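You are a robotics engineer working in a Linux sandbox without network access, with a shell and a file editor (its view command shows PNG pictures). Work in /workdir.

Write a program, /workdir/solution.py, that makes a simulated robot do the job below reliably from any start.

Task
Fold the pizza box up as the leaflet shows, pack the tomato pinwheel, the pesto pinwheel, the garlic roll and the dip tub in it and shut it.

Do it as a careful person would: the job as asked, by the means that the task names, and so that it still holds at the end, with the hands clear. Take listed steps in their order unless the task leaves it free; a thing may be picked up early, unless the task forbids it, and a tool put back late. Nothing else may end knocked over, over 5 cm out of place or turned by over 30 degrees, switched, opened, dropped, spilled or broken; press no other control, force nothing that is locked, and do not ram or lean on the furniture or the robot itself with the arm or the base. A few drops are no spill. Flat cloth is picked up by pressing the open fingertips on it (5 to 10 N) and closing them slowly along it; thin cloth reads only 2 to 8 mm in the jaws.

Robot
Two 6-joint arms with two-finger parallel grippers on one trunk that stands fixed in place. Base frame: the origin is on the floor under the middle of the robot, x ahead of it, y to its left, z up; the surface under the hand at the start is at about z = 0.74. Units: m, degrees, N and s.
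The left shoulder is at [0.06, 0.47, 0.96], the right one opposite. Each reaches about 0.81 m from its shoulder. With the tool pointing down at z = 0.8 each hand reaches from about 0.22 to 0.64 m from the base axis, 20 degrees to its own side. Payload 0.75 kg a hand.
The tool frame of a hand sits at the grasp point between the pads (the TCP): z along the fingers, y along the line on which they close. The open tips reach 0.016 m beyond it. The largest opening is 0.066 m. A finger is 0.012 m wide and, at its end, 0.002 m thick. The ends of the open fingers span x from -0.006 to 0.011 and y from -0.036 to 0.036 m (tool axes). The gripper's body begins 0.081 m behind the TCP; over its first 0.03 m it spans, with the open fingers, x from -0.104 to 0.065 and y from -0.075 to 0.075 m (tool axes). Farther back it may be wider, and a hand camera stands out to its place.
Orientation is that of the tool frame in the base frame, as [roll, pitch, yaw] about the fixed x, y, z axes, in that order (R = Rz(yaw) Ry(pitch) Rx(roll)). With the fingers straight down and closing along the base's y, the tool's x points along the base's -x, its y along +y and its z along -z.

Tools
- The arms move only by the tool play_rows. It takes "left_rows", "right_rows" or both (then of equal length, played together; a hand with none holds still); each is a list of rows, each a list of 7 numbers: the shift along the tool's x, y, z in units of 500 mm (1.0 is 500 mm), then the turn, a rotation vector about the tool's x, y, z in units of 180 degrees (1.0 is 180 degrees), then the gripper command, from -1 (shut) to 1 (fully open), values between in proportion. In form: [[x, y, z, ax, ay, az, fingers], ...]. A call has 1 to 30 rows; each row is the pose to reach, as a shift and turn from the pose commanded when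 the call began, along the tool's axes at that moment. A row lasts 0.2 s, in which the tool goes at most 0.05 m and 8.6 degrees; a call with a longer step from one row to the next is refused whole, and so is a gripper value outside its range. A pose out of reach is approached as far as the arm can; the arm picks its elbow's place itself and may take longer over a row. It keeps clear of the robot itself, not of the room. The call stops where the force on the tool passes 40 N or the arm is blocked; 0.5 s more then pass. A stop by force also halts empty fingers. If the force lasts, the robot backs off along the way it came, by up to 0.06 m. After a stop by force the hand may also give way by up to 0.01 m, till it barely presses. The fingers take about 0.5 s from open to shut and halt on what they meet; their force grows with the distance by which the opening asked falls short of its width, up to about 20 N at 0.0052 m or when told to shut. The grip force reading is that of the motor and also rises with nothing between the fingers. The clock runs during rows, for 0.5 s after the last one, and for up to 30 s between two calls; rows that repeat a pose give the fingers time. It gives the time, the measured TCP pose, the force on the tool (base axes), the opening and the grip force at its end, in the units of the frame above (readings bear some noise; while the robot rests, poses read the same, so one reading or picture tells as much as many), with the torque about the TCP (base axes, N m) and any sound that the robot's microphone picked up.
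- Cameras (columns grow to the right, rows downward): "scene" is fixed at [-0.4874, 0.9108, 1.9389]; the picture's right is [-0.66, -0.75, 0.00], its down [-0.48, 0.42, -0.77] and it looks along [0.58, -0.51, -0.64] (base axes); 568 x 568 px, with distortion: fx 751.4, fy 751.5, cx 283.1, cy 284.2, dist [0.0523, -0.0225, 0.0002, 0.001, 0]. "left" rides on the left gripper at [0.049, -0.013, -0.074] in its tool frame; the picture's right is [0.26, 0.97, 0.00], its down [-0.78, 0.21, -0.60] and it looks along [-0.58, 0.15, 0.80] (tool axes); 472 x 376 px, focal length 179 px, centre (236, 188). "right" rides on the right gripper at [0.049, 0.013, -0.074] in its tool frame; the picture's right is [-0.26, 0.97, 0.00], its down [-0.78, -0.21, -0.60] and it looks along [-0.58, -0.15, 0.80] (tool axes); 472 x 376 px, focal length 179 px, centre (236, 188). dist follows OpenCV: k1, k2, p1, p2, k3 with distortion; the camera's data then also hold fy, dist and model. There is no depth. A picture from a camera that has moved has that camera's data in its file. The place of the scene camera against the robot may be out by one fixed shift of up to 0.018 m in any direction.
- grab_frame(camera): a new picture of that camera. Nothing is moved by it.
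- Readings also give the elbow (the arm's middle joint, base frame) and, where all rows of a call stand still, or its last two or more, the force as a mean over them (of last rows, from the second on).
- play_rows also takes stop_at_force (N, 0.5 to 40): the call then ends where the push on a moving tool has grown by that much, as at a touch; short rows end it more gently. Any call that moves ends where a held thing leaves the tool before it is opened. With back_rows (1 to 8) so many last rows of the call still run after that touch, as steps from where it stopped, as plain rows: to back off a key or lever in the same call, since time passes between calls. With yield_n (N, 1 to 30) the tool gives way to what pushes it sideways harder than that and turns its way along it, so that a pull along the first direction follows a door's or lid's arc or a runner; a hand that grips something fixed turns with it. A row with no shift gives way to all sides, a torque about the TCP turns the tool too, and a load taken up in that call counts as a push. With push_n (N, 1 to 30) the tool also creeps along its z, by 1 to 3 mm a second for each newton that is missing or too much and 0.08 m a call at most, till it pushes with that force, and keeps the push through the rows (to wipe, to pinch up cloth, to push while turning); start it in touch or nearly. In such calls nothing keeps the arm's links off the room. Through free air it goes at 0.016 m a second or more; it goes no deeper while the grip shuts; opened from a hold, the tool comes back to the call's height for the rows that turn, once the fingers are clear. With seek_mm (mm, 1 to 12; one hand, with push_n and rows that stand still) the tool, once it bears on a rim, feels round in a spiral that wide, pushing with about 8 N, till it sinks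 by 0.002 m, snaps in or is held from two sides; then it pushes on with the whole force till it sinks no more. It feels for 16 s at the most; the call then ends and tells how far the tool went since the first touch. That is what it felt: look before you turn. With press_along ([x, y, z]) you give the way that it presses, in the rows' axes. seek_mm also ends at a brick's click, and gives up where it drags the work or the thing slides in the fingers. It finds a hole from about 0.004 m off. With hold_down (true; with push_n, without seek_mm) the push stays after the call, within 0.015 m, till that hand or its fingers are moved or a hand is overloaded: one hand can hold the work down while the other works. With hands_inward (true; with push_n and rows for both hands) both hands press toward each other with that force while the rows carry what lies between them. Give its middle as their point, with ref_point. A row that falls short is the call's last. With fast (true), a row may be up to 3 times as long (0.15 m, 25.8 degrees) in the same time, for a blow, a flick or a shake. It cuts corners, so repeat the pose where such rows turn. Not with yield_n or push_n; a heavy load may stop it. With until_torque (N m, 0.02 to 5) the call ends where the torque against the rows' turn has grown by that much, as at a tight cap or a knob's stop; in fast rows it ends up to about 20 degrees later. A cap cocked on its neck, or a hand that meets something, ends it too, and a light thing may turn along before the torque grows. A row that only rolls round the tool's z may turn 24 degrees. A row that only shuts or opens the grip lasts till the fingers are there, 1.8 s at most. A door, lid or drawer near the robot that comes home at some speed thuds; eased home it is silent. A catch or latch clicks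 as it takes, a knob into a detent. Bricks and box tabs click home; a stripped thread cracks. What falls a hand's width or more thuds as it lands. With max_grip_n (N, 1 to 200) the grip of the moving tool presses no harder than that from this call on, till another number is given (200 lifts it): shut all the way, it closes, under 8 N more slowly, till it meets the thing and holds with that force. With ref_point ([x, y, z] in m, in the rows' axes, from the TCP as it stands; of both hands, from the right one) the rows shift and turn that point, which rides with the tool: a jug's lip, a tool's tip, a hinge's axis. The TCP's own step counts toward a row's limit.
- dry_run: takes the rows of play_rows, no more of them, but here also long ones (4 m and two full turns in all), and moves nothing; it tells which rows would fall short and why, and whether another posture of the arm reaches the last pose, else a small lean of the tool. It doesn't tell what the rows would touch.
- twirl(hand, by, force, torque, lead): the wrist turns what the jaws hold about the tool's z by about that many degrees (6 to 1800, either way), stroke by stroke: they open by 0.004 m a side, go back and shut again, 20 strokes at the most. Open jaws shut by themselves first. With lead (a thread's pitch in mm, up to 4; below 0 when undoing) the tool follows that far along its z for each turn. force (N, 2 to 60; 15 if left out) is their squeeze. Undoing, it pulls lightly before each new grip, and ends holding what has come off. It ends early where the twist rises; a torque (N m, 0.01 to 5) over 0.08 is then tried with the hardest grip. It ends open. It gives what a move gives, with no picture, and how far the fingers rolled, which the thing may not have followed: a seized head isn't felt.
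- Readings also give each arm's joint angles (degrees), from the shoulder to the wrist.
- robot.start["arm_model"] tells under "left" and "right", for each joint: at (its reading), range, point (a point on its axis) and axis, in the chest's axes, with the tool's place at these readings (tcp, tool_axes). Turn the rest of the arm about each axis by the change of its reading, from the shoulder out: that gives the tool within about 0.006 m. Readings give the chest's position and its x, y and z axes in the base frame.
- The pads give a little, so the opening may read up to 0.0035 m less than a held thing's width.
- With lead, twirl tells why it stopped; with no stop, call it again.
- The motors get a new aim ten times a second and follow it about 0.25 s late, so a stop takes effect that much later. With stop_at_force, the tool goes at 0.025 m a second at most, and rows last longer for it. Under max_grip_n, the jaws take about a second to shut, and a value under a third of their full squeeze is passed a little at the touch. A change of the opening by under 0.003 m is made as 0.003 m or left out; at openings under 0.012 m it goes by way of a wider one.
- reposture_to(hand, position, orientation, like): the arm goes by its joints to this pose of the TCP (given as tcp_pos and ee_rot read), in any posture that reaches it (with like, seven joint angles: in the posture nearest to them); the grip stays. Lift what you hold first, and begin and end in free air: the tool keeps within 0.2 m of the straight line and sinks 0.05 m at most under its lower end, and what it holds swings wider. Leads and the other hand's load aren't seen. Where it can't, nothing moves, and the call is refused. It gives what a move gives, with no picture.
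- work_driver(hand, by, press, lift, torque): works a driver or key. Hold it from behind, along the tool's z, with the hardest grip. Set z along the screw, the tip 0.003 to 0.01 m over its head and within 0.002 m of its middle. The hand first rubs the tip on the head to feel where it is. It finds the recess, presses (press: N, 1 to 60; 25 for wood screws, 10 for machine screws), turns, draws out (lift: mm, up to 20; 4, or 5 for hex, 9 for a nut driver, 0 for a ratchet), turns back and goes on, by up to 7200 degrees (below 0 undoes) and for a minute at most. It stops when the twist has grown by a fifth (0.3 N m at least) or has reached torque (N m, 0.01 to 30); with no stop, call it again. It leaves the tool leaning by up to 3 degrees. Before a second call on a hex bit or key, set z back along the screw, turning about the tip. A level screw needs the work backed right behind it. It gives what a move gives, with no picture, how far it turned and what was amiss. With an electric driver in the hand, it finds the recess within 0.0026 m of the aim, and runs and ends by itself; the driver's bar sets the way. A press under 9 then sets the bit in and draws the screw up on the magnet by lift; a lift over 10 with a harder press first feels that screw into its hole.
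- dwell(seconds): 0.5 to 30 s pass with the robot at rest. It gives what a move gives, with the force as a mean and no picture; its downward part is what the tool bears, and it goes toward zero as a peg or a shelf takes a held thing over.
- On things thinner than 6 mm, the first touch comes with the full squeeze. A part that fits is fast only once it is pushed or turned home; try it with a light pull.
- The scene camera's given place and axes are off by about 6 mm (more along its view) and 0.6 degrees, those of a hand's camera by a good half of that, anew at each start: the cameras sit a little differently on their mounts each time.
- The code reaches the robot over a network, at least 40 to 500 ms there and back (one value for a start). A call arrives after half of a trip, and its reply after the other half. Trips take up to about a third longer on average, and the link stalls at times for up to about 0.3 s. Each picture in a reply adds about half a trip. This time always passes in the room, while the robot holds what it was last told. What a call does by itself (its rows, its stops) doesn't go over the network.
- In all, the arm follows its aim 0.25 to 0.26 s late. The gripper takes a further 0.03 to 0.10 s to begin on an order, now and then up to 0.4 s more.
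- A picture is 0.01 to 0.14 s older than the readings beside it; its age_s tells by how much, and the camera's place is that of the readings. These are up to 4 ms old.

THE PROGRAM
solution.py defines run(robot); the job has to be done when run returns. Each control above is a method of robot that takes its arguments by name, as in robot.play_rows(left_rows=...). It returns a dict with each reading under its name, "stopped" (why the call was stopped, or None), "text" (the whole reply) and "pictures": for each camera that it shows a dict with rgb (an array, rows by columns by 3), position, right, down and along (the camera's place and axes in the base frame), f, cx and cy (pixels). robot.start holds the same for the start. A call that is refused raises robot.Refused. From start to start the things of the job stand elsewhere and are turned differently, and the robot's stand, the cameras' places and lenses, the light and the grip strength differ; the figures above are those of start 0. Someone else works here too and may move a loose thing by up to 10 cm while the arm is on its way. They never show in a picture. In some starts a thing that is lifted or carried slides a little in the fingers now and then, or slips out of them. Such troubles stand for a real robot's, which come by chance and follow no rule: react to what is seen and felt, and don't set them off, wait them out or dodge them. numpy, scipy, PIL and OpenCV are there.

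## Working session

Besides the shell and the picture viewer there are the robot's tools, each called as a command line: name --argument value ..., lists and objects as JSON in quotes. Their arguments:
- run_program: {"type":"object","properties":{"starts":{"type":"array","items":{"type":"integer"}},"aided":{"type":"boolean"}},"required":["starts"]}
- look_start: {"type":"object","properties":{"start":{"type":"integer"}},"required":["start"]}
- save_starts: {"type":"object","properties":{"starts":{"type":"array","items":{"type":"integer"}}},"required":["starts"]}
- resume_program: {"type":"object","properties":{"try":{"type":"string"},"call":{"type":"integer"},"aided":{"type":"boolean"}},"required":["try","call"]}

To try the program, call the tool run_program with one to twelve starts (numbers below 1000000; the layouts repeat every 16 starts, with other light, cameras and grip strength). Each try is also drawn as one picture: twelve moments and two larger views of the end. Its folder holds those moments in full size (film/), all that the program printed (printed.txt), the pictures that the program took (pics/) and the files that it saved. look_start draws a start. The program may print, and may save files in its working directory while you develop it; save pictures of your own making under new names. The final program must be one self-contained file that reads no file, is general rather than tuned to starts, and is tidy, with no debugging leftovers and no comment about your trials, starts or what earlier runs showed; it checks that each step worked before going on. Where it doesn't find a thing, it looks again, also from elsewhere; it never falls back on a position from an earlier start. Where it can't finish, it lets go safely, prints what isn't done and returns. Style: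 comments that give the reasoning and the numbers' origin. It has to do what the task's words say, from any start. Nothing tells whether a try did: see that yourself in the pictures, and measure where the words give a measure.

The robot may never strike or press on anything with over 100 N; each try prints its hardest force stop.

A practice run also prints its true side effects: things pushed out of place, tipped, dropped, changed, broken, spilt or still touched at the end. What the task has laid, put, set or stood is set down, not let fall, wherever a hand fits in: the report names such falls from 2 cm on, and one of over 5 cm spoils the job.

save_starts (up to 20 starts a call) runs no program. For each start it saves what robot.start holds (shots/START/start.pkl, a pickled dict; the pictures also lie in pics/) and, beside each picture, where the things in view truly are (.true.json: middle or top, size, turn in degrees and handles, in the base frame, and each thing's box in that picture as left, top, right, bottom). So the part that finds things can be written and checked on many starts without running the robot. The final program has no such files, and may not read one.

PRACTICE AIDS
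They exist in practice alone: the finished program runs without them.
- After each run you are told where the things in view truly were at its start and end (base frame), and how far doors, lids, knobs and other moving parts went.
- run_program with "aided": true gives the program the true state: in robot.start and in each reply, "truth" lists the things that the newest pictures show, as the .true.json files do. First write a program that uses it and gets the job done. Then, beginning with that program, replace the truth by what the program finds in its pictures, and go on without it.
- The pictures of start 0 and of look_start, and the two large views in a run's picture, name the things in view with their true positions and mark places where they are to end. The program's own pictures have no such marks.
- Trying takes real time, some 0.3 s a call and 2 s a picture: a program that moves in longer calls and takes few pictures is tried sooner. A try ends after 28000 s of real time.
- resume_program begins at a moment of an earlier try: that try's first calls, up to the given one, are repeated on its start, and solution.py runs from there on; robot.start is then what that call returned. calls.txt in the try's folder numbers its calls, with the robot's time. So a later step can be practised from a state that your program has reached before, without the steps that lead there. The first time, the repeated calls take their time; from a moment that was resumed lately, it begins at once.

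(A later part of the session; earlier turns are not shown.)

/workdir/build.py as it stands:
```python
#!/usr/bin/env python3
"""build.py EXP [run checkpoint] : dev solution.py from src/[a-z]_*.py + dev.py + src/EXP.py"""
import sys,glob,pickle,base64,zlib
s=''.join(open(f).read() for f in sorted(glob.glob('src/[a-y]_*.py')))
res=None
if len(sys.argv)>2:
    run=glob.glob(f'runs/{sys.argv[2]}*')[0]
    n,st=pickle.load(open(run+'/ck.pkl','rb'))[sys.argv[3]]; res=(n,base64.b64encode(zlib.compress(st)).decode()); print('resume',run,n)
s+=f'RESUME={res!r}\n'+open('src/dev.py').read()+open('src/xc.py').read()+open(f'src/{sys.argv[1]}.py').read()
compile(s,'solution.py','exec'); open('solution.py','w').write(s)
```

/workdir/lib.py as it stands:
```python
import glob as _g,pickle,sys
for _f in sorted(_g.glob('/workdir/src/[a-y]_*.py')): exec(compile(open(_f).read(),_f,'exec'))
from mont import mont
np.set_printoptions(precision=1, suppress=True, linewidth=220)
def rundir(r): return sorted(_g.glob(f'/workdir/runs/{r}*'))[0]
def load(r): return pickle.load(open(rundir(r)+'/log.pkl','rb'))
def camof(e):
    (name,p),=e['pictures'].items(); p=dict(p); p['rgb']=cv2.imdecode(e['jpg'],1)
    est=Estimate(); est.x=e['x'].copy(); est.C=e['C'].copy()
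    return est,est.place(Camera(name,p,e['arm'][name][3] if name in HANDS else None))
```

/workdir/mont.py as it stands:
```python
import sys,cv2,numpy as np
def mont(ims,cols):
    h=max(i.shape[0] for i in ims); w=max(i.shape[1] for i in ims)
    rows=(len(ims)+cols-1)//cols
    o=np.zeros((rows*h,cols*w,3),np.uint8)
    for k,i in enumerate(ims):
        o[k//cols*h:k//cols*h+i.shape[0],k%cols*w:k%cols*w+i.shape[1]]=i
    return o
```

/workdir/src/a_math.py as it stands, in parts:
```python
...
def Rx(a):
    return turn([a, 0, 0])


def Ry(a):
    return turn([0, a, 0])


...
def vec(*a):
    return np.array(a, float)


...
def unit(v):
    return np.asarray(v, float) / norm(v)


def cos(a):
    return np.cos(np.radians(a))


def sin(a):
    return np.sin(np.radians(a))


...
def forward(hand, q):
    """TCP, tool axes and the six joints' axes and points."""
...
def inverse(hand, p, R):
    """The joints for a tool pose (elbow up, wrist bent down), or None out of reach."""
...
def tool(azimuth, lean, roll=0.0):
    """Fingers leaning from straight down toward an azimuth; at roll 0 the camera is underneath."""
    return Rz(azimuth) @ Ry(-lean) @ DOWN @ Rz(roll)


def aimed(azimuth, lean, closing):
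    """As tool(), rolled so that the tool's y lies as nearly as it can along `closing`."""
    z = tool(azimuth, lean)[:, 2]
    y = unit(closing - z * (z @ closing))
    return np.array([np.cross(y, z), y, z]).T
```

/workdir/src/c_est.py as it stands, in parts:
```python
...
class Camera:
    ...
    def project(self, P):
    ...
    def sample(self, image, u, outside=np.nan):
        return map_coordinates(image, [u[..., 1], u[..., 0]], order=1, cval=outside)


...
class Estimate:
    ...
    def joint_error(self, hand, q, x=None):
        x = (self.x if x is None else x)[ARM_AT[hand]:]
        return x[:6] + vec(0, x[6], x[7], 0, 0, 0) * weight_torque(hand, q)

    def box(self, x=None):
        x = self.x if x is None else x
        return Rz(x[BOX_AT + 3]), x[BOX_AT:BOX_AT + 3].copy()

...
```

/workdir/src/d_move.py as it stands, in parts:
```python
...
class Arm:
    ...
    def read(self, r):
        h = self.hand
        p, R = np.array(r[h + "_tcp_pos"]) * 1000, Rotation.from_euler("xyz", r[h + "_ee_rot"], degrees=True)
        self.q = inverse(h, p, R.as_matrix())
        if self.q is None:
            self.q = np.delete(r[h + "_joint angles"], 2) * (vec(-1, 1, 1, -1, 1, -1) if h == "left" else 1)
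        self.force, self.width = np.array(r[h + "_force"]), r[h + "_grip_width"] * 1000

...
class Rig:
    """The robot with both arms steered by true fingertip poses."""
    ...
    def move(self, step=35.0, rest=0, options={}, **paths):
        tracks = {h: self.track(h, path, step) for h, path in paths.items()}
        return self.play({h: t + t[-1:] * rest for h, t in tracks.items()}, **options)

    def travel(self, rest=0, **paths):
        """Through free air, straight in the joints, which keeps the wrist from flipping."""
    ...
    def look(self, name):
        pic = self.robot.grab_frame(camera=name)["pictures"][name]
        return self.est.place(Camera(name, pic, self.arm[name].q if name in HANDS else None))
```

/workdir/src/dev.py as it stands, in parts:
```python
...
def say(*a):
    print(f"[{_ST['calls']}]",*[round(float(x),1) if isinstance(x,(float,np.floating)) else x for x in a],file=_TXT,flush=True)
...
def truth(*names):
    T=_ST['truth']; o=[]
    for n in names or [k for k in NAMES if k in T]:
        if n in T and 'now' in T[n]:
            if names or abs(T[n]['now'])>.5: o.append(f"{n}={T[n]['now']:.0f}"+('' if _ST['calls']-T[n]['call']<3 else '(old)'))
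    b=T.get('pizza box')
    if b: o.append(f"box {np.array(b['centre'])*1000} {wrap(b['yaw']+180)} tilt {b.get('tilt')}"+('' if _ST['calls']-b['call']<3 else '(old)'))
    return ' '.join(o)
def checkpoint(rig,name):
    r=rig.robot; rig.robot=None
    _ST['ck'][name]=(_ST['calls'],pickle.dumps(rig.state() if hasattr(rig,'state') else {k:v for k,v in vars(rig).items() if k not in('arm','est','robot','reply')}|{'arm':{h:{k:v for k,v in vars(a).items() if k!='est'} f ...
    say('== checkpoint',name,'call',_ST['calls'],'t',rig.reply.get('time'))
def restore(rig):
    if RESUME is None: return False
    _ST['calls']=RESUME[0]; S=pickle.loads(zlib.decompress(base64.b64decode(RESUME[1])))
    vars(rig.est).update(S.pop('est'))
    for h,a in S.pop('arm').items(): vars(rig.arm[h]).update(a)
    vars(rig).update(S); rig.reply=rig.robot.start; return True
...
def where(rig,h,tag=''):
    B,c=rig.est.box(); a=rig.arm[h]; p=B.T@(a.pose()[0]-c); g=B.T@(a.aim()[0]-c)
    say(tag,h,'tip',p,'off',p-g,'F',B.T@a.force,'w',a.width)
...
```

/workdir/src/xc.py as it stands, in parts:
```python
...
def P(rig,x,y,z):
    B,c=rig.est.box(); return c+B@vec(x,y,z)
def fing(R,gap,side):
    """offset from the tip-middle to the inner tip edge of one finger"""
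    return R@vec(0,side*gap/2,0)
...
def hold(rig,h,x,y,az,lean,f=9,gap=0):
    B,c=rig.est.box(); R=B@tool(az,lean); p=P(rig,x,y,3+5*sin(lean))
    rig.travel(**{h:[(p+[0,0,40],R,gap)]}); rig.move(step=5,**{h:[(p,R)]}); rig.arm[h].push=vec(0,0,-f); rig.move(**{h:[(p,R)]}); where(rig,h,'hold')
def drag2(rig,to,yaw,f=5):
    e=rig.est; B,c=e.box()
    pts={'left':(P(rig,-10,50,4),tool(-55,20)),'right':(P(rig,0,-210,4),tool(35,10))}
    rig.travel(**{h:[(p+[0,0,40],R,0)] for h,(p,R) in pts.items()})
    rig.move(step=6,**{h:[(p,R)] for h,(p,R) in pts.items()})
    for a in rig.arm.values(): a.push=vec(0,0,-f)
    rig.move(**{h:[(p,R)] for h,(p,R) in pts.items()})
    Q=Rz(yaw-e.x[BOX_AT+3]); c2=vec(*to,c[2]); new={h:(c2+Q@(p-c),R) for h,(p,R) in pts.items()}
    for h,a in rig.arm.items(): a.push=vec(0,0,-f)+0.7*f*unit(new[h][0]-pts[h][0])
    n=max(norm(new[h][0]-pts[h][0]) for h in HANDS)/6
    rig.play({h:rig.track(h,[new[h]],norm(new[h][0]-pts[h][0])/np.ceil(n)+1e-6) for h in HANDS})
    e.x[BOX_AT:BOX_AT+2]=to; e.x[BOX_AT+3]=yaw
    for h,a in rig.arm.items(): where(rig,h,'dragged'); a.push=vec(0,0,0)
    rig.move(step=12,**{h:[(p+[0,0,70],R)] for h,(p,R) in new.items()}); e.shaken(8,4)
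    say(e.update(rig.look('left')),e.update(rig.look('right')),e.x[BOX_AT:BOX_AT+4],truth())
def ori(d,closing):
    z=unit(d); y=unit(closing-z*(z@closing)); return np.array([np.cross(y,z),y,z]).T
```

```bash
cd /workdir && cat $(ls -d runs/* | tail -1)/log.txt | head -30
```

```text
[34] 20 0 215 right hand would fall short: row 1 (row 1: the arm would meet the robot's body; short by 0.048 m and 7.0 degrees; no clear posture reaches the last pose from here; it does with the tool turned by [0.0, 30.0, 0.0] degrees about the
[34] 20 0 230 right hand would fall short: row 1 (row 1: the arm would meet the robot's body; short by 0.038 m and 6.0 degrees; no clear posture reaches the last pose from here; it does with the tool turned by [-20.0, 21.0, -7.0] degrees about 
[34] 20 0 245 right hand would fall short: row 1 (row 1: the arm would meet the robot's body; short by 0.02 m and 3.0 degrees; no clear posture reaches the last pose from here; it does with the tool turned by [-10.0, 11.0, -4.0] degrees about t
[34] 20 0 260 every row is in reach
[34] 20 25 215 right hand would fall short: row 1 (row 1: the arm would meet the robot's body; short by 0.052 m and 4.0 degrees; no clear posture reaches the last pose from here; it does with the tool turned by [-4.0, 27.0, 12.0] degrees about t
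[34] 20 25 230 right hand would fall short: row 1 (row 1: the arm would meet the robot's body; short by 0.038 m and 3.0 degrees; no clear posture reaches the last pose from here; it does with the tool turned by [-23.0, 19.0, 1.0] degrees about t
[34] 20 25 245 right hand would fall short: row 1 (row 1: the arm would meet the robot's body; short by 0.02 m and 2.0 degrees; no clear posture reaches the last pose from here; it does with the tool turned by [-11.0, 10.0, 1.0] degrees about th
[34] 20 25 260 every row is in reach
[34] 20 45 215 right hand would fall short: row 1 (row 1: the arm can't take that pose from this posture; short by 0.086 m and 14.0 degrees; no clear posture reaches the last pose from here; it does with the tool turned by [-7.0, 21.0, 20.0] deg
[34] 20 45 230 right hand would fall short: row 1 (row 1: the arm can't take that pose from this posture; short by 0.083 m and 14.0 degrees; no clear posture reaches the last pose from here; it does with the tool turned by [-4.0, 11.0, 10.0] deg
[34] 20 45 245 right hand would fall short: row 1 (row 1: the arm can't take that pose from this posture; short by 0.079 m and 14.0 degrees; no clear posture reaches the last pose from here; it does with the tool turned by [-13.0, 7.0, 3.0] degr
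[34] 20 45 260 right hand would fall short: row 1 (row 1: the arm can't take that pose from this posture; short by 0.076 m and 14.0 degrees; another posture of the arm reaches the last pose)
[34] 20 45 275 right hand would fall short: row 1 (row 1: the arm can't take that pose from this posture; short by 0.073 m and 14.0 degrees; another posture of the arm reaches the last pose)
[34] 20 45 290 right hand would fall short: row 1 (row 1: the arm can't take that pose from this posture; short by 0.071 m and 14.0 degrees; another posture of the arm reaches the last pose)
[34] 30 0 215 right hand would fall short: row 1 (row 1: the arm would meet the robot's body; short by 0.058 m and 10.0 degrees; no clear posture reaches the last pose from here)
[34] 30 0 230 right hand would fall short: row 1 (row 1: the arm would meet the robot's body; short by 0.05 m and 10.0 degrees; no clear posture reaches the last pose from here)
[34] 30 0 245 right hand would fall short: row 1 (row 1: the arm would meet the robot's body; short by 0.037 m and 8.0 degrees; no clear posture reaches the last pose from here; it does with the tool turned by [-18.0, 21.0, -11.0] degrees about
[34] 30 0 260 right hand would fall short: row 1 (row 1: the arm would meet the robot's body; short by 0.025 m and 5.0 degrees; no clear posture reaches the last pose from here; it does with the tool turned by [0.0, 15.0, 0.0] degrees about the
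[34] 30 0 275 every row is in reach
[34] 30 25 215 right hand would fall short: row 1 (row 1: the arm would meet the robot's body; short by 0.062 m and 8.0 degrees; no clear posture reaches the last pose from here)
[34] 30 25 230 right hand would fall short: row 1 (row 1: the arm would meet the robot's body; short by 0.051 m and 6.0 degrees; no clear posture reaches the last pose from here)
[34] 30 25 245 right hand would fall short: row 1 (row 1: the arm would meet the robot's body; short by 0.039 m and 5.0 degrees; no clear posture reaches the last pose from here; it does with the tool turned by [-6.0, 27.0, 11.0] degrees about t
[34] 30 25 260 right hand would fall short: row 1 (row 1: the arm would meet the robot's body; short by 0.023 m and 3.0 degrees; no clear posture reaches the last pose from here; it does with the tool turned by [-3.0, 14.0, 5.0] degrees about th
[34] 30 25 275 every row is in reach
[34] 30 45 215 right hand would fall short: row 1 (row 1: the arm can't take that pose from this posture; short by 0.094 m and 18.0 degrees; no clear posture reaches the last pose from here)
[34] 30 45 230 right hand would fall short: row 1 (row 1: the arm can't take that pose from this posture; short by 0.09 m and 18.0 degrees; no clear posture reaches the last pose from here; it does with the tool turned by [-11.0, 21.0, 18.0] deg
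[34] 30 45 245 right hand would fall short: row 1 (row 1: the arm can't take that pose from this posture; short by 0.08 m and 17.0 degrees; no clear posture reaches the last pose from here; it does with the tool turned by [-5.0, 11.0, 9.0] degre
[34] 30 45 260 right hand would fall short: row 1 (row 1: the arm would meet the robot's body; short by 0.008 m and 2.0 degrees; no clear posture reaches the last pose from here; it does with the tool turned by [-13.0, 7.0, 1.0] degrees about th
[34] 30 45 275 every row is in reach
[34] 40 0 215 right hand would fall short: row 1 (row 1: the arm would meet the robot's body; short by 0.066 m and 14.0 degrees; no clear posture reaches the last pose from here)
```

View /workdir/v/a.png

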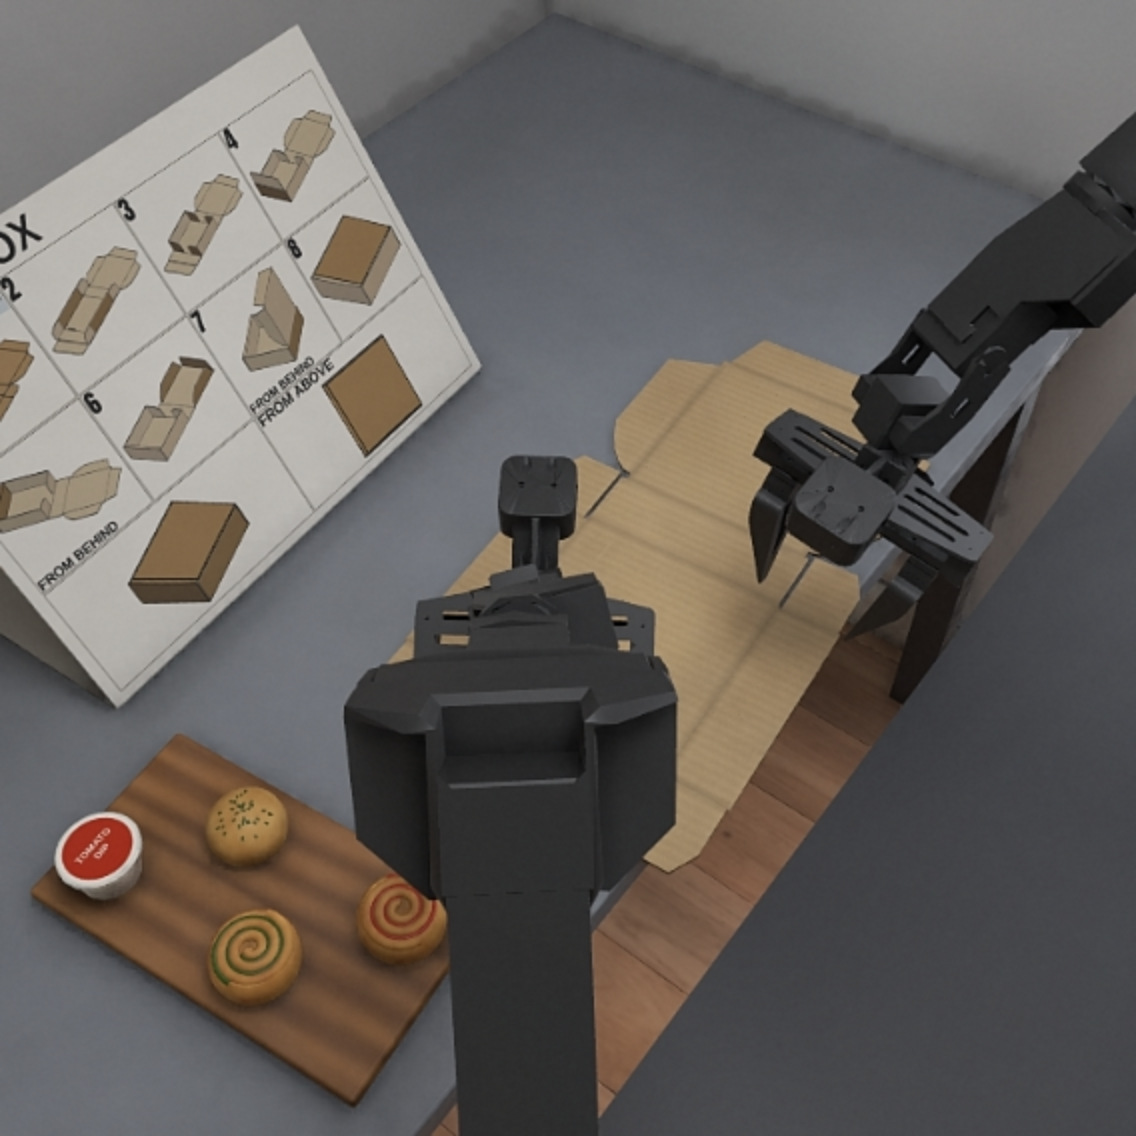

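```bash
cd /workdir && python3 - <<'EOF'
import re
s=open('src/xc.py').read()
s=s.replace("def drag2(rig,to,yaw,f=5):","def drag2(rig,to,yaw,fs={'left':4,'right':8}):")
s=s.replace("for a in rig.arm.values(): a.push=vec(0,0,-f)","for h,a in rig.arm.items(): a.push=vec(0,0,-fs[h])")
s=s.replace("a.push=vec(0,0,-f)+0.7*f*unit(","a.push=vec(0,0,-fs[h])+0.5*fs[h]*unit(")
open('src/xc.py','w').write(s)
EOF
cat > src/x2.py <<'EOF'
def main(robot):
    rig=_ST['rig']=Rig(robot); e=rig.est; restore(rig)
    drag2(rig,(360,-10),0)
    checkpoint(rig,'dragged')
    B,c=e.box(); a=rig.arm['left']; r=rig.arm['right']
    R=B@Ry(35)@Rx(-35)@aimed(0,0,vec(1,0,0)); o=fing(R,66,1)
    T=lambda x,z:(P(rig,x,40,z)-o,R,66)
    say(o,inverse('left',T(150,5)[0],R))
    rig.travel(left=[T(165,70)])
    Rr=ori(vec(-.15,.35,-1),vec(0,1,0))
    rig.travel(right=[(P(rig,-124,-30,40),Rr,0)]); rig.move(step=5,right=[(P(rig,-124,-30,4),Rr)])
    for z in(2,0,-2,-4):
        r.push=vec(0,0,-1.5); rig.move(step=1,right=[(P(rig,-124,-30,z),Rr)]); where(rig,'right',z); say(truth())
    rig.look('left')
    rig.move(step=6,left=[T(165,30),T(150,2),T(120,2)]); where(rig,'left',o); say(truth())
    r.push=vec(0,0,0); rig.move(step=3,right=[(P(rig,-124,-30,12),Rr)]); rig.move(right=[(P(rig,-124,-30,60),Rr)]); rig.look('left'); say(truth())
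    hold(rig,'right',20,-50,70,35,10,0); say(truth())
    checkpoint(rig,'held')
    def arc(t,r=50,dz=0): return T(81.5+r*cos(t)+1.5*sin(t),1.5+r*sin(t)-1.5*cos(t)+dz)
    for top in(20,45,70,90,110,130):
        ts=np.linspace(10,top,int(top/5)+1)
        rig.move(step=4,left=[arc(t,36) for t in ts],rest=1); where(rig,'left',top); say('asked',top,truth())
        rig.move(step=4,left=[arc(t,38) for t in ts[::-1]]); rig.look('scene'); say('   released',truth())
    robot.dwell(seconds=20); rig.look('scene'); say('   20 s',truth())
    checkpoint(rig,'far')
EOF
./build.py x2 005 cal
```

```text
resume runs/005_start13 33
```

resume_program --try "runs/005_start13" --call 33 --aided true

```text
start 13: the program ran to its end; ended at 79 s after 7 calls; force stops 0; side effects: none; picture: runs/011_start13/film.png
truly, at the start (base frame, m): pizza box middle [0.416, -0.017, 0.741], turned -172.0 degrees; tomato pinwheel middle [0.354, 0.251, 0.764], turned -53.0 degrees; pizza box inside top [0.416, -0.019, 0.743], turned -172.0 degrees; pesto pinwheel middle [0.406, 0.321, 0.764], turned 77.0 degrees; garlic roll middle [0.473, 0.264, 0.767], turned -83.0 degrees; dip tub middle [0.523, 0.335, 0.767], turned -83.0 degrees; serving board middle [0.437, 0.293, 0.746], turned -83.0 degrees; pizza box right side middle [0.31, -0.032, 0.741], turned to 0.0 degrees (shut 90.0, open 0.0); pizza box right front ear middle [0.294, 0.079, 0.741], turned to -0.0 degrees (shut 90.0, open 0.0); pizza box right back ear middle [0.327, -0.142, 0.741], turned to 0.0 degrees (shut 90.0, open 0.0); pizza box front wall middle [0.399, 0.094, 0.741], turned to -0.0 degrees (shut 90.0, open 0.0); pizza box back wall middle [0.432, -0.127, 0.741], turned to -0.0 degrees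 (shut 90.0, open 0.0); pizza box wall top middle [0.395, 0.122, 0.741], turned to -0.0 degrees (shut 90.0, open 0.0); pizza box inner wall middle [0.391, 0.149, 0.741], turned to 0.0 degrees (shut 90.0, open 0.0); pizza box right lid wing middle [0.353, -0.25, 0.741], turned to 0.0 degrees (shut 90.0, open 0.0); pizza box left side middle [0.521, -0.001, 0.741], turned to 0.0 degrees (shut 90.0, open 0.0)
truly, at the end (base frame, m): pizza box middle [0.367, -0.014, 0.742], turned -177.0 degrees; tomato pinwheel middle [0.354, 0.251, 0.764], turned -53.0 degrees; pizza box inside top [0.367, -0.015, 0.743], turned -177.0 degrees; pesto pinwheel middle [0.406, 0.321, 0.764], turned 77.0 degrees; garlic roll middle [0.473, 0.264, 0.767], turned -83.0 degrees; dip tub middle [0.523, 0.335, 0.767], turned -83.0 degrees; pizza box lid middle [0.378, -0.232, 0.741], turned to 0.0 degrees (shut 90.0, open 0.0); pizza box front wall middle [0.362, 0.098, 0.742], turned to 0.0 degrees (shut 90.0, open 0.0); pizza box right lid wing middle [0.281, -0.239, 0.742], turned to 0.2 degrees (shut 90.0, open 0.0); pizza box wall top middle [0.361, 0.126, 0.742], turned to -0.0 degrees (shut 90.0, open 0.0); pizza box back wall middle [0.373, -0.125, 0.742], turned to -0.0 degrees (shut 90.0, open 0.0); pizza box right side middle [0.261, -0.019, 0.742], turned to 0.1 degrees (shut 90.0, open 0.0); pizza box inner wall middle [0.359, 0.154, 0.742], turned to -0.0 degrees (shut 90.0, open 0.0); pizza box lid flap middle [0.382, -0.333, 0.742], turned to 0.1 degrees (shut 90.0, open 0.0); pizza box left lid wing middle [0.474, -0.23, 0.742], turned to 0.2 degrees (shut 90.0, open 0.0); pizza box right back ear middle [0.266, -0.13, 0.742], turned to 0.0 degrees (shut 90.0, open 0.0)
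truly, parts that move: pizza box right side turns from 90 (shut) to 0 (open) degrees: 0 at the start, 0 to 0.1 on the way, 0.1 at the end; pizza box right front ear turns from 90 (shut) to 0 (open) degrees: -0 at the start, -0 to -0 on the way, 0 at the end; pizza box right back ear turns from 90 (shut) to 0 (open) degrees: 0 at the start, 0 to 0 on the way, 0 at the end; pizza box front wall turns from 90 (shut) to 0 (open) degrees: -0 at the start, -0 to -0 on the way, 0 at the end; pizza box back wall turns from 90 (shut) to 0 (open) degrees: -0 at the start, -0 to -0 on the way, -0 at the end; pizza box wall top turns from 90 (shut) to 0 (open) degrees: -0 at the start, -0 to -0 on the way, -0 at the end; pizza box inner wall turns from 90 (shut) to 0 (open) degrees: 0 at the start, 0 to 0 on the way, -0 at the end; pizza box right lid wing turns from 90 (shut) to 0 (open) degrees: 0 at the start, 0 to 0.2 on the way, 0.2 at the end
CRASH   q, gap = arm.joints_for(*point[:2]), point[2] if len(point) > 2 else gap
             ~~~~~~~~~~~~~~^^^^^^^^^^^^
  File "solution.py", line 466, in joints_for
    raise Trouble(f"the {self.hand} arm can't reach {np.round(p)} {q}")
<run_path>.Trouble: the left arm can't reach [507.  33. 829.] None
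```

```bash
cd /workdir && cat $(ls -d runs/* | tail -1)/log.txt
```

```text
[37] dragged left tip [-12.5  52.9   4.8] off [-2.5  2.9  0.8] F [ 5.5 -5.4  0.8] w 0.0
[37] dragged right tip [  -4.6 -214.5    4. ] off [-4.6 -4.5 -0. ] F [7.4 2.2 3.9] w 0.0
[40] (183, 199) (136, 151) [370.6 -13.3 740.    2.5] box [367. -14. 742.] 3.0 tilt 0
[40] == checkpoint dragged call 40 t 78.7
[40] [ 27.    1.2 -18.9] None
[40] Traceback (most recent call last):
  File "solution.py", line 620, in run
    try: main(Spy(robot))
         ~~~~^^^^^^^^^^^^
  File "solution.py", line 677, in main
    rig.travel(left=[T(165,70)])
    ~~~~~~~~~~^^^^^^^^^^^^^^^^^^
  File "solution.py", line 557, in travel
    q, gap = arm.joints_for(*point[:2]), point[2] if len(point) > 2 else gap
             ~~~~~~~~~~~~~~^^^^^^^^^^^^
  File "solution.py", line 466, in joints_for
    raise Trouble(f"the {self.hand} arm can't reach {np.round(p)} {q}")
<run_path>.Trouble: the left arm can't reach [507.  33. 829.] None
```

```bash
cd /workdir && python3 - <<'EOF'
s=open('src/x2.py').read()
s=s.replace("""    drag2(rig,(360,-10),0)
    checkpoint(rig,'dragged')
""","").replace("Ry(35)@Rx(-35)","Ry(32)@Rx(-45)").replace("P(rig,x,40,z)","P(rig,x,65,z)").replace("T(165,70)","T(155,50)").replace("T(165,30),","T(155,30),")
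open('src/x2.py','w').write(s)
EOF
./build.py x2 011 dragged
```

```text
resume runs/011_start13 40
```

resume_program --try "runs/011_start13" --call 40 --aided true

```text
start 13: the program ran to its end; ended at 180 s after 35 calls; force stops 0; side effects: pizza box is still touched; picture: runs/012_start13/film.png
truly, at the start (base frame, m): pizza box middle [0.416, -0.017, 0.741], turned -172.0 degrees; tomato pinwheel middle [0.354, 0.251, 0.764], turned -53.0 degrees; pizza box inside top [0.416, -0.019, 0.743], turned -172.0 degrees; pesto pinwheel middle [0.406, 0.321, 0.764], turned 77.0 degrees; garlic roll middle [0.473, 0.264, 0.767], turned -83.0 degrees; dip tub middle [0.523, 0.335, 0.767], turned -83.0 degrees; serving board middle [0.437, 0.293, 0.746], turned -83.0 degrees; pizza box right side middle [0.31, -0.032, 0.741], turned to 0.0 degrees (shut 90.0, open 0.0); pizza box right front ear middle [0.294, 0.079, 0.741], turned to -0.0 degrees (shut 90.0, open 0.0); pizza box right back ear middle [0.327, -0.142, 0.741], turned to 0.0 degrees (shut 90.0, open 0.0); pizza box front wall middle [0.399, 0.094, 0.741], turned to -0.0 degrees (shut 90.0, open 0.0); pizza box back wall middle [0.432, -0.127, 0.741], turned to -0.0 degrees (shut 90.0, open 0.0); pizza box wall top middle [0.395, 0.122, 0.741], turned to -0.0 degrees (shut 90.0, open 0.0); pizza box inner wall middle [0.391, 0.149, 0.741], turned to 0.0 degrees (shut 90.0, open 0.0); pizza box right lid wing middle [0.353, -0.25, 0.741], turned to 0.0 degrees (shut 90.0, open 0.0); pizza box left side middle [0.521, -0.001, 0.741], turned to 0.0 degrees (shut 90.0, open 0.0)
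truly, at the end (base frame, m): pizza box middle [0.356, -0.014, 0.741], turned -172.0 degrees; tomato pinwheel middle [0.354, 0.251, 0.764], turned -53.0 degrees; pizza box inside top [0.357, -0.016, 0.743], turned -172.0 degrees; pesto pinwheel middle [0.406, 0.321, 0.764], turned 77.0 degrees; dip tub middle [0.523, 0.335, 0.767], turned -83.0 degrees; pizza box left front ear middle [0.445, 0.113, 0.744], turned to -0.0 degrees (shut 90.0, open 0.0); pizza box back wall middle [0.373, -0.125, 0.741], turned to 0.1 degrees (shut 90.0, open 0.0); pizza box left side middle [0.462, 0.001, 0.744], turned to 5.6 degrees (shut 90.0, open 0.0); pizza box left back ear middle [0.478, -0.109, 0.744], turned to 1.2 degrees (shut 90.0, open 0.0); pizza box front wall middle [0.34, 0.096, 0.742], turned to 0.1 degrees (shut 90.0, open 0.0); pizza box right back ear middle [0.267, -0.14, 0.742], turned to 1.2 degrees (shut 90.0, open 0.0); pizza box right side middle [0.251, -0.03, 0.742], turned to 0.1 degrees (shut 90.0, open 0.0); pizza box wall top middle [0.336, 0.124, 0.742], turned to -0.0 degrees (shut 90.0, open 0.0); pizza box inner wall middle [0.332, 0.152, 0.742], turned to -0.0 degrees (shut 90.0, open 0.0); pizza box lid middle [0.388, -0.23, 0.742], turned to -0.1 degrees (shut 90.0, open 0.0); pizza box left lid wing middle [0.484, -0.219, 0.742], turned to 0.2 degrees (shut 90.0, open 0.0)
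truly, parts that move: pizza box right side turns from 90 (shut) to 0 (open) degrees: 0 at the start, -8.3 to 0.1 on the way, 0.1 at the end; pizza box right front ear turns from 90 (shut) to 0 (open) degrees: -0 at the start, -0 to -0 on the way, 0 at the end; pizza box right back ear turns from 90 (shut) to 0 (open) degrees: 0 at the start, 0 to 4.5 on the way, 1.2 at the end; pizza box front wall turns from 90 (shut) to 0 (open) degrees: -0 at the start, -0 to 0.1 on the way, 0.1 at the end; pizza box back wall turns from 90 (shut) to 0 (open) degrees: -0 at the start, -0.9 to 4.3 on the way, 0.1 at the end; pizza box wall top turns from 90 (shut) to 0 (open) degrees: -0 at the start, -0 to -0 on the way, -0 at the end; pizza box inner wall turns from 90 (shut) to 0 (open) degrees: 0 at the start, 0 to 0 on the way, -0 at the end; pizza box right lid wing turns from 90 (shut) to 0 (open) degrees: 0 at the start, 0 to 0.2 on the way, 0.2 at the end
```

```bash
cd /workdir && cat $(ls -d runs/* | tail -1)/log.txt
```

```text
[40] [ 28.    1.2 -17.5] [-28.3  67.4  50.  -57.3  71.8  69.6]
[44] 2 right tip [-125.6  -29.7    2.1] off [-1.6  0.3  0.1] F [-2.7 -3.7  5.2] w 0.0
[44] near=-1 box [368. -12. 742.] 2.0 tilt 0
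[45] 0 right tip [-125.6  -29.7    0.3] off [-1.6  0.3  0.3] F [-3.5 -5.4  6.2] w 0.0
[45] near=-2 box [367. -12. 750.] 2.0 tilt 5
[46] -2 right tip [-125.7  -29.6   -1.7] off [-1.7  0.4  0.3] F [-3.3 -5.5  5.7] w 0.0
[46] near=-2 box [366. -12. 758.] 2.0 tilt 9
[47] -4 right tip [-125.5  -29.1   -4.6] off [-1.5  0.9 -0.7] F [-3.1 -4.7  5.4] w 0.0
[47] near=-2 box [363. -12. 772.] 3.0 tilt 18
[49] [ 28.    1.2 -17.5] left tip [93.3 65.5 22.1] off [1.3 0.5 2.6] F [11.  -6.1 -4.7] w 66.1
[49] back=-1 near=-8 box [365. -12. 762.] 3.0 tilt 11
[52] near=-1 box [365. -13. 748.] 3.0 tilt 4
[55] hold right tip [ 22.1 -48.8   7.9] off [2.1 1.2 2. ] F [-0.2  0.9 12.2] w 0.0
[55] back=3 far=8 far back ear=3 near back ear=3 box [365. -13. 746.] 3.0 tilt 3
[55] == checkpoint held call 55 t 106.8
[56] 20 left tip [87.4 67.1 23.8] off [-0.4  2.1 -6.1] F [12.6 -6.7 -8.9] w 66.1
[56] asked 20 back=2 far=11 far back ear=2 near back ear=2 box [362. -13. 745.] 4.0 tilt 2
[58]    released far=8 far back ear=1 near back ear=1 box [361. -13. 741.] 5.0 tilt 0
[59] 45 left tip [84.7 70.8 37.5] off [ 4.6  5.8 -5.9] F [13.7 -4.7 -9.2] w 66.1
[59] asked 45 back=1 far=22 far back ear=1 near back ear=1 box [359. -13. 742.] 6.0 tilt 1
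[61]    released far=5 far back ear=1 near back ear=1 box [358. -14. 741.] 7.0 tilt 0
[62] 70 left tip [67.8 65.3 52.3] off [0.6 0.3 0. ] F [ 9.9 -5.8 -4. ] w 66.1
[62] asked 70 far=6 far back ear=1 near back ear=1 box [356. -14. 741.] 9.0 tilt 0
[64]    released far=6 far back ear=1 near back ear=1 box [356. -14. 741.] 9.0 tilt 0
[65] 90 left tip [54.4 65.1 55. ] off [-0.6  0.1  0. ] F [ 8.8 -4.9 -3.6] w 66.1
[65] asked 90 far=6 far back ear=1 near back ear=1 box [356. -14. 741.] 9.0 tilt 0
[67]    released far=6 far back ear=1 near back ear=1 box [356. -14. 741.] 9.0 tilt 0
[68] 110 left tip [42.8 65.4 53.9] off [0.1 0.4 0.6] F [ 9.  -4.5 -3.8] w 66.1
[68] asked 110 far=6 far back ear=1 near back ear=1 box [356. -14. 741.] 9.0 tilt 0
[70]    released far=6 far back ear=1 near back ear=1 box [356. -14. 741.] 8.0 tilt 0
[71] 130 left tip [31.6 66.1 48.8] off [0.1 1.1 1.2] F [ 8.5 -5.6 -5.3] w 66.1
[71] asked 130 far=6 far back ear=1 near back ear=1 box [356. -14. 741.] 8.0 tilt 0
[73]    released far=6 far back ear=1 near back ear=1 box [356. -14. 741.] 8.0 tilt 0
[75]    20 s far=6 far back ear=1 near back ear=1 box [356. -14. 741.] 8.0 tilt 0
[75] == checkpoint far call 75 t 158.8
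```

```bash
cd /workdir && cat > src/x3.py <<'EOF'
def main(robot):
    rig=_ST['rig']=Rig(robot); e=rig.est; restore(rig)
    rig.travel(left=[(vec(250,620,980),tool(30,10))]); rig.look('scene')
    for (p,az,lean),rolls in(((vec(430,-60,800),48,15),range(-165,166,30)),((vec(470,0,830),20,60),range(150,-151,-50)),((vec(400,80,830),75,70),range(-100,101,50))):
        for r in rolls:
            try: rig.travel(right=[(p,tool(az,lean,r),66)],rest=2); rig.look('scene')
            except Trouble as t: say(az,r,t)
EOF
./build.py x3 005 cal
```

```text
resume runs/005_start13 33
```

resume_program --try "runs/005_start13" --call 33 --aided true

```text
start 13: the program ran to its end; ended at 163 s after 49 calls; force stops 1, the hardest at 40 N; side effects: none; picture: runs/013_start13/film.png
truly, at the start (base frame, m): pizza box middle [0.416, -0.017, 0.741], turned -172.0 degrees; tomato pinwheel middle [0.354, 0.251, 0.764], turned -53.0 degrees; pizza box inside top [0.416, -0.019, 0.743], turned -172.0 degrees; pesto pinwheel middle [0.406, 0.321, 0.764], turned 77.0 degrees; garlic roll middle [0.473, 0.264, 0.767], turned -83.0 degrees; dip tub middle [0.523, 0.335, 0.767], turned -83.0 degrees; serving board middle [0.437, 0.293, 0.746], turned -83.0 degrees; pizza box right side middle [0.31, -0.032, 0.741], turned to 0.0 degrees (shut 90.0, open 0.0); pizza box right front ear middle [0.294, 0.079, 0.741], turned to -0.0 degrees (shut 90.0, open 0.0); pizza box right back ear middle [0.327, -0.142, 0.741], turned to 0.0 degrees (shut 90.0, open 0.0); pizza box front wall middle [0.399, 0.094, 0.741], turned to -0.0 degrees (shut 90.0, open 0.0); pizza box back wall middle [0.432, -0.127, 0.741], turned to -0.0 degrees (shut 90.0, open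 0.0); pizza box wall top middle [0.395, 0.122, 0.741], turned to -0.0 degrees (shut 90.0, open 0.0); pizza box inner wall middle [0.391, 0.149, 0.741], turned to 0.0 degrees (shut 90.0, open 0.0); pizza box right lid wing middle [0.353, -0.25, 0.741], turned to 0.0 degrees (shut 90.0, open 0.0); pizza box left side middle [0.521, -0.001, 0.741], turned to 0.0 degrees (shut 90.0, open 0.0)
truly, at the end (base frame, m): pizza box middle [0.361, 0.025, 0.741], turned -174.0 degrees; tomato pinwheel middle [0.353, 0.256, 0.764], turned -54.0 degrees; pizza box inside top [0.361, 0.023, 0.743], turned -174.0 degrees; pesto pinwheel middle [0.406, 0.325, 0.764], turned 76.0 degrees; garlic roll middle [0.472, 0.267, 0.767], turned -85.0 degrees; dip tub middle [0.524, 0.337, 0.767], turned -84.0 degrees; pizza box left side middle [0.467, 0.036, 0.742], turned to 0.5 degrees (shut 90.0, open 0.0); pizza box front wall middle [0.349, 0.136, 0.742], turned to 0.9 degrees (shut 90.0, open 0.0); pizza box back wall middle [0.372, -0.086, 0.742], turned to 0.0 degrees (shut 90.0, open 0.0); pizza box left front ear middle [0.455, 0.148, 0.742], turned to 0.4 degrees (shut 90.0, open 0.0); pizza box right side middle [0.255, 0.014, 0.742], turned to 1.0 degrees (shut 90.0, open 0.0); pizza box wall top middle [0.347, 0.164, 0.742], turned to 0.6 degrees (shut 90.0, open 0.0); pizza box left back ear middle [0.478, -0.075, 0.742], turned to 0.4 degrees (shut 90.0, open 0.0); pizza box inner wall middle [0.344, 0.192, 0.743], turned to 0.5 degrees (shut 90.0, open 0.0); pizza box right front ear middle [0.243, 0.126, 0.742], turned to 0.5 degrees (shut 90.0, open 0.0); pizza box right back ear middle [0.266, -0.097, 0.742], turned to 0.4 degrees (shut 90.0, open 0.0)
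truly, parts that move: pizza box right side turns from 90 (shut) to 0 (open) degrees: 0 at the start, 0 to 1 on the way, 1 at the end; pizza box right front ear turns from 90 (shut) to 0 (open) degrees: -0 at the start, -0 to 0.5 on the way, 0.5 at the end; pizza box right back ear turns from 90 (shut) to 0 (open) degrees: 0 at the start, 0 to 0.4 on the way, 0.4 at the end; pizza box front wall turns from 90 (shut) to 0 (open) degrees: -0 at the start, -0 to 1.3 on the way, 0.9 at the end; pizza box back wall turns from 90 (shut) to 0 (open) degrees: -0 at the start, -0 to 0.2 on the way, 0 at the end; pizza box wall top turns from 90 (shut) to 0 (open) degrees: -0 at the start, -0 to 0.6 on the way, 0.6 at the end; pizza box inner wall turns from 90 (shut) to 0 (open) degrees: 0 at the start, 0 to 0.5 on the way, 0.5 at the end; pizza box right lid wing turns from 90 (shut) to 0 (open) degrees: 0 at the start, 0 to 0 on the way, 0 at the end
```

```bash
cd /workdir && cat $(ls -d runs/* | tail -1)/log.txt; python3 -c "
from lib import *
L=[e for e in load('013') if 'jpg' in e]
print(len(L))
ims=[cv2.imdecode(e['jpg'],1)[...,::-1][40:400,140:500] for e in L[1:]]
ims=[np.uint8(255*(i/255.)**.6) for i in ims]
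cv2.imwrite('v/a.png',mont(ims[:20],5))
"
```

```text
[65] 20 50 the right arm can't reach [470.   0. 830.] [ 59.8  42.5  89.8 -98.   34.  172.3]
[75]    !! play_rows stopped in row 30 (right hand): the force on the tool passed its limit at 40 N (the readings are from after the stop); the commanded pose is now the measured one ['stops so far: 1, the hardest at 40 N', 'stopped in row 30 (right hand): the force on the tool passed its limit at 40 N (the readings are from after the stop); the commanded pose is now the measured one']
[75] 75 -100 stopped in row 30 (right hand): the force on the tool passed its limit at 40 N (the readings are from after the stop); the commanded pose is now the measured one
[76]    !! play_rows None ['stops so far: 1, the hardest at 40 N']
[76] 75 -50 right hand out of reach, approached as far as the arm can: row 12 (row 12: joint 4 at its end (1 is at the shoulder); short by 0.004 m and 3.0 degrees)
[77]    !! play_rows None ['stops so far: 1, the hardest at 40 N']
[78]    !! play_rows None ['stops so far: 1, the hardest at 40 N']
[78] 75 0 right hand out of reach, approached as far as the arm can: row 11 (row 11: joint 4, 6 at its end (1 is at the shoulder); short by 0.001 m and 4.0 degrees)
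[79]    !! play_rows None ['stops so far: 1, the hardest at 40 N']
[81]    !! play_rows None ['stops so far: 1, the hardest at 40 N']
21
```

View /workdir/v/a.png

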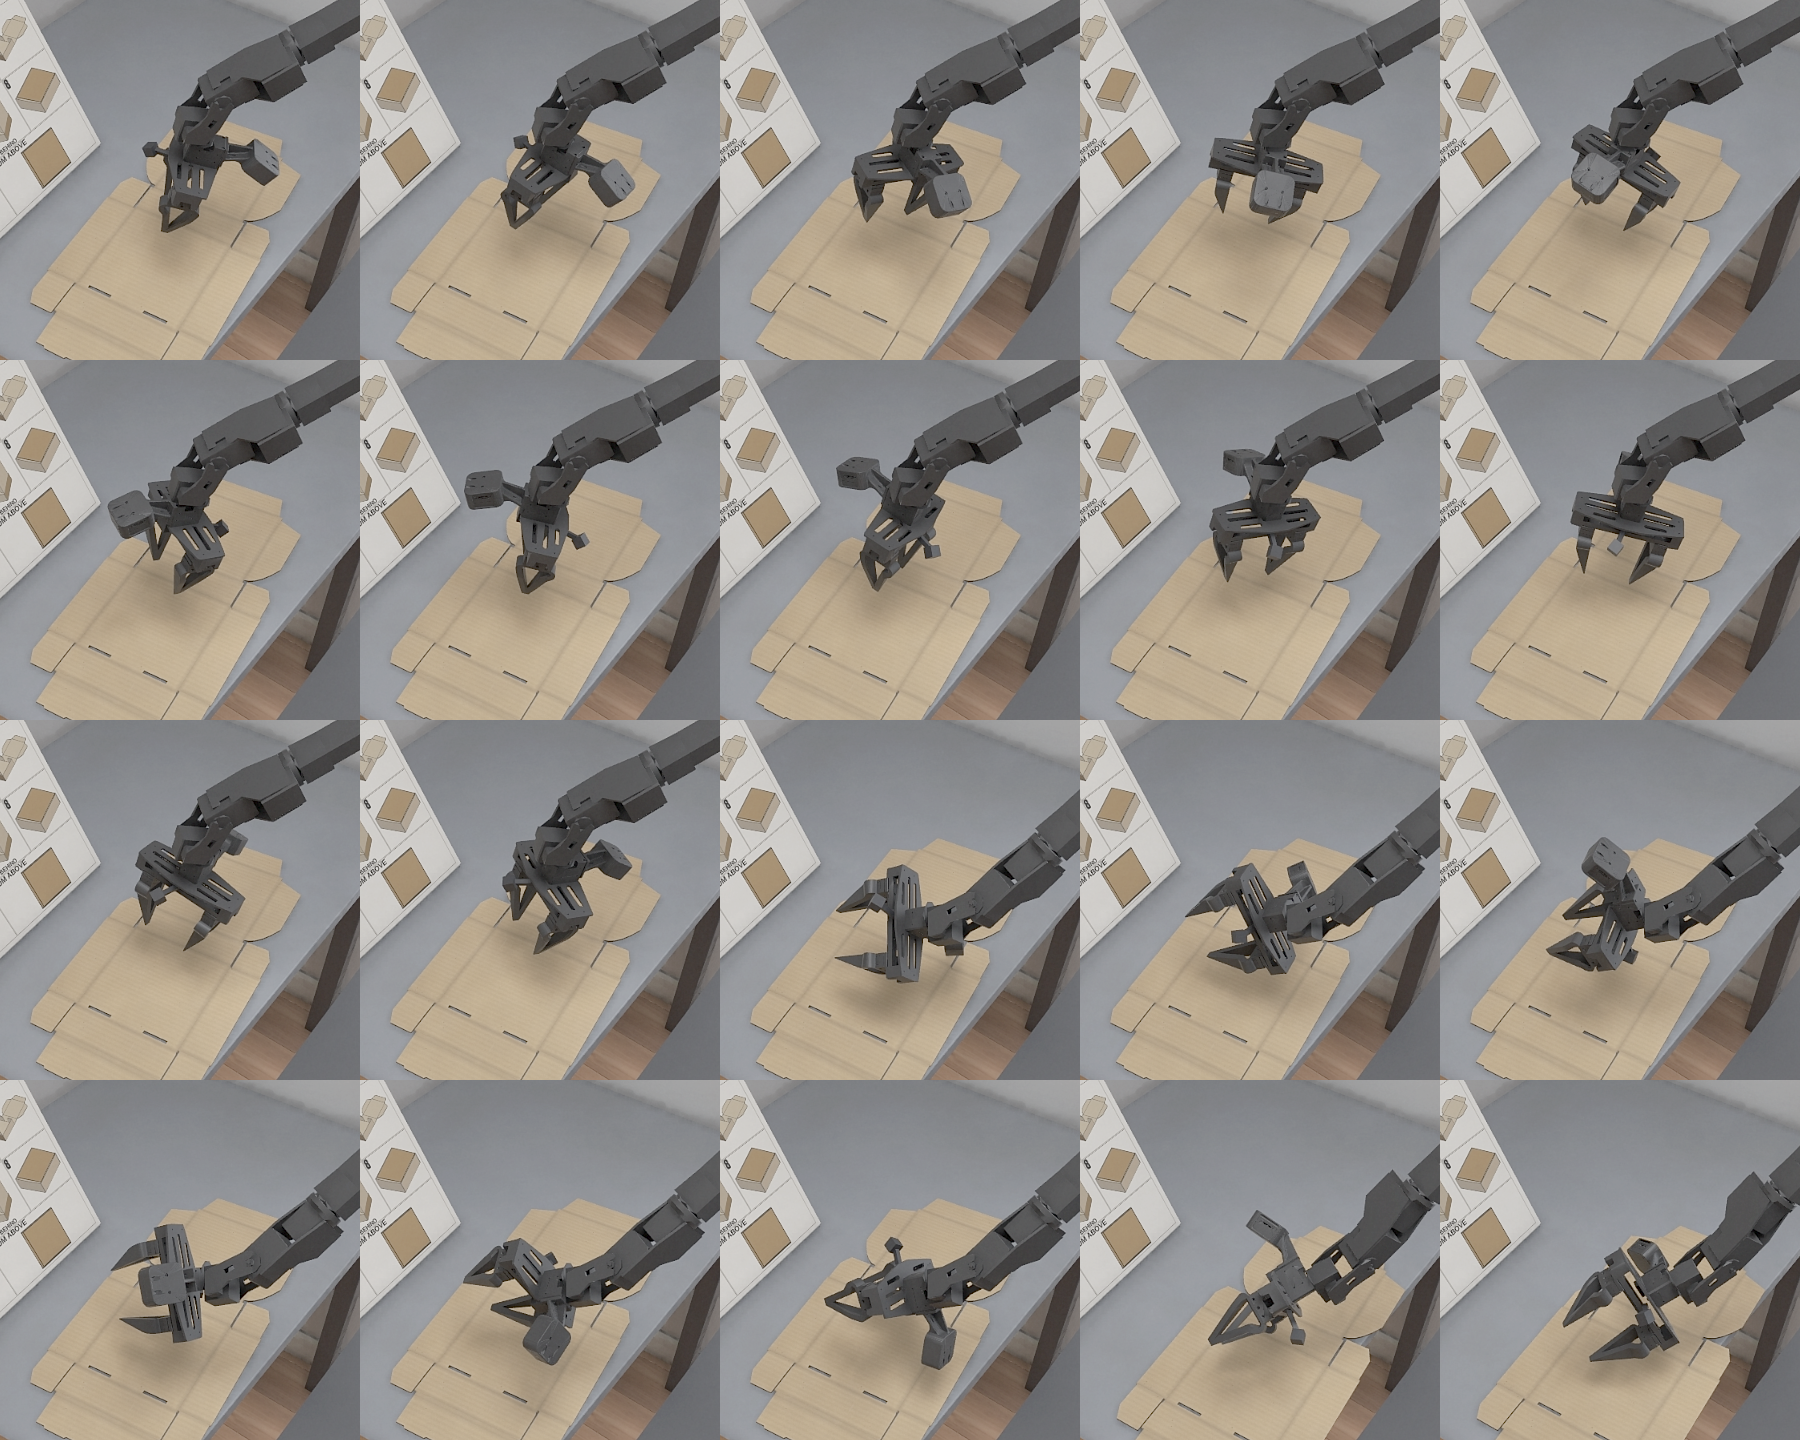

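```bash
cd /workdir && cat > t1.py <<'EOF'
from lib import *
L=[e for e in load('013') if 'jpg' in e]
g=np.stack(np.meshgrid(np.arange(-130,90,2.),np.arange(-90,91,2.),np.arange(-260,24,2.),indexing='ij'),-1)
cnt=np.zeros(g.shape[:3],int)
_,c0=camof(L[0])
for e in L[1:19]:
    est,cam=camof(e); q=e['arm']['right'][3]; p,R=forward('right',q+est.joint_error('right',q))[:2]
    m=((abs(cam.rgb.astype(float)-c0.rgb).max(2)>10)&(cam.brown<16)|(cam.light<55))
    ratio=cam.light/c0.light
    m=((cam.brown<12)&((ratio<0.78)|(ratio>1.15)|(c0.brown>20)))|(cam.light<45)
    m=cv2.morphologyEx(m.astype(np.uint8),cv2.MORPH_CLOSE,np.ones((3,3))).astype(np.float32)
    cnt+=cam.sample(m,cam.project(g@R.T+p),1)<.3
occ=cnt<=2
np.save('hull.npy',g[occ])
ims=[]
for ax in(1,0):
    im=occ.sum(ax).T; im=np.uint8(255-np.clip(im*6+60*(im>0),0,255)); im=cv2.cvtColor(cv2.resize(im,None,fx=6,fy=6,interpolation=0),8)
    o=-130 if ax==1 else -90
    for v in range(-120,91,20): cv2.line(im,((v-o)*3+3,0),((v-o)*3+3,900),(0,0,255),1); cv2.putText(im,str(v),((v-o)*3+5,12),0,.4,(255,0,0))
    for v in range(-260,21,20): cv2.line(im,(0,(v+260)*3+3),(900,(v+260)*3+3),(0,0,255),1); cv2.putText(im,str(v),(0,(v+260)*3),0,.4,(255,0,0))
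    ims.append(im)
cv2.imwrite('v/a.png',np.hstack(ims))
EOF
python3 t1.py
```

```text
(no output)
```

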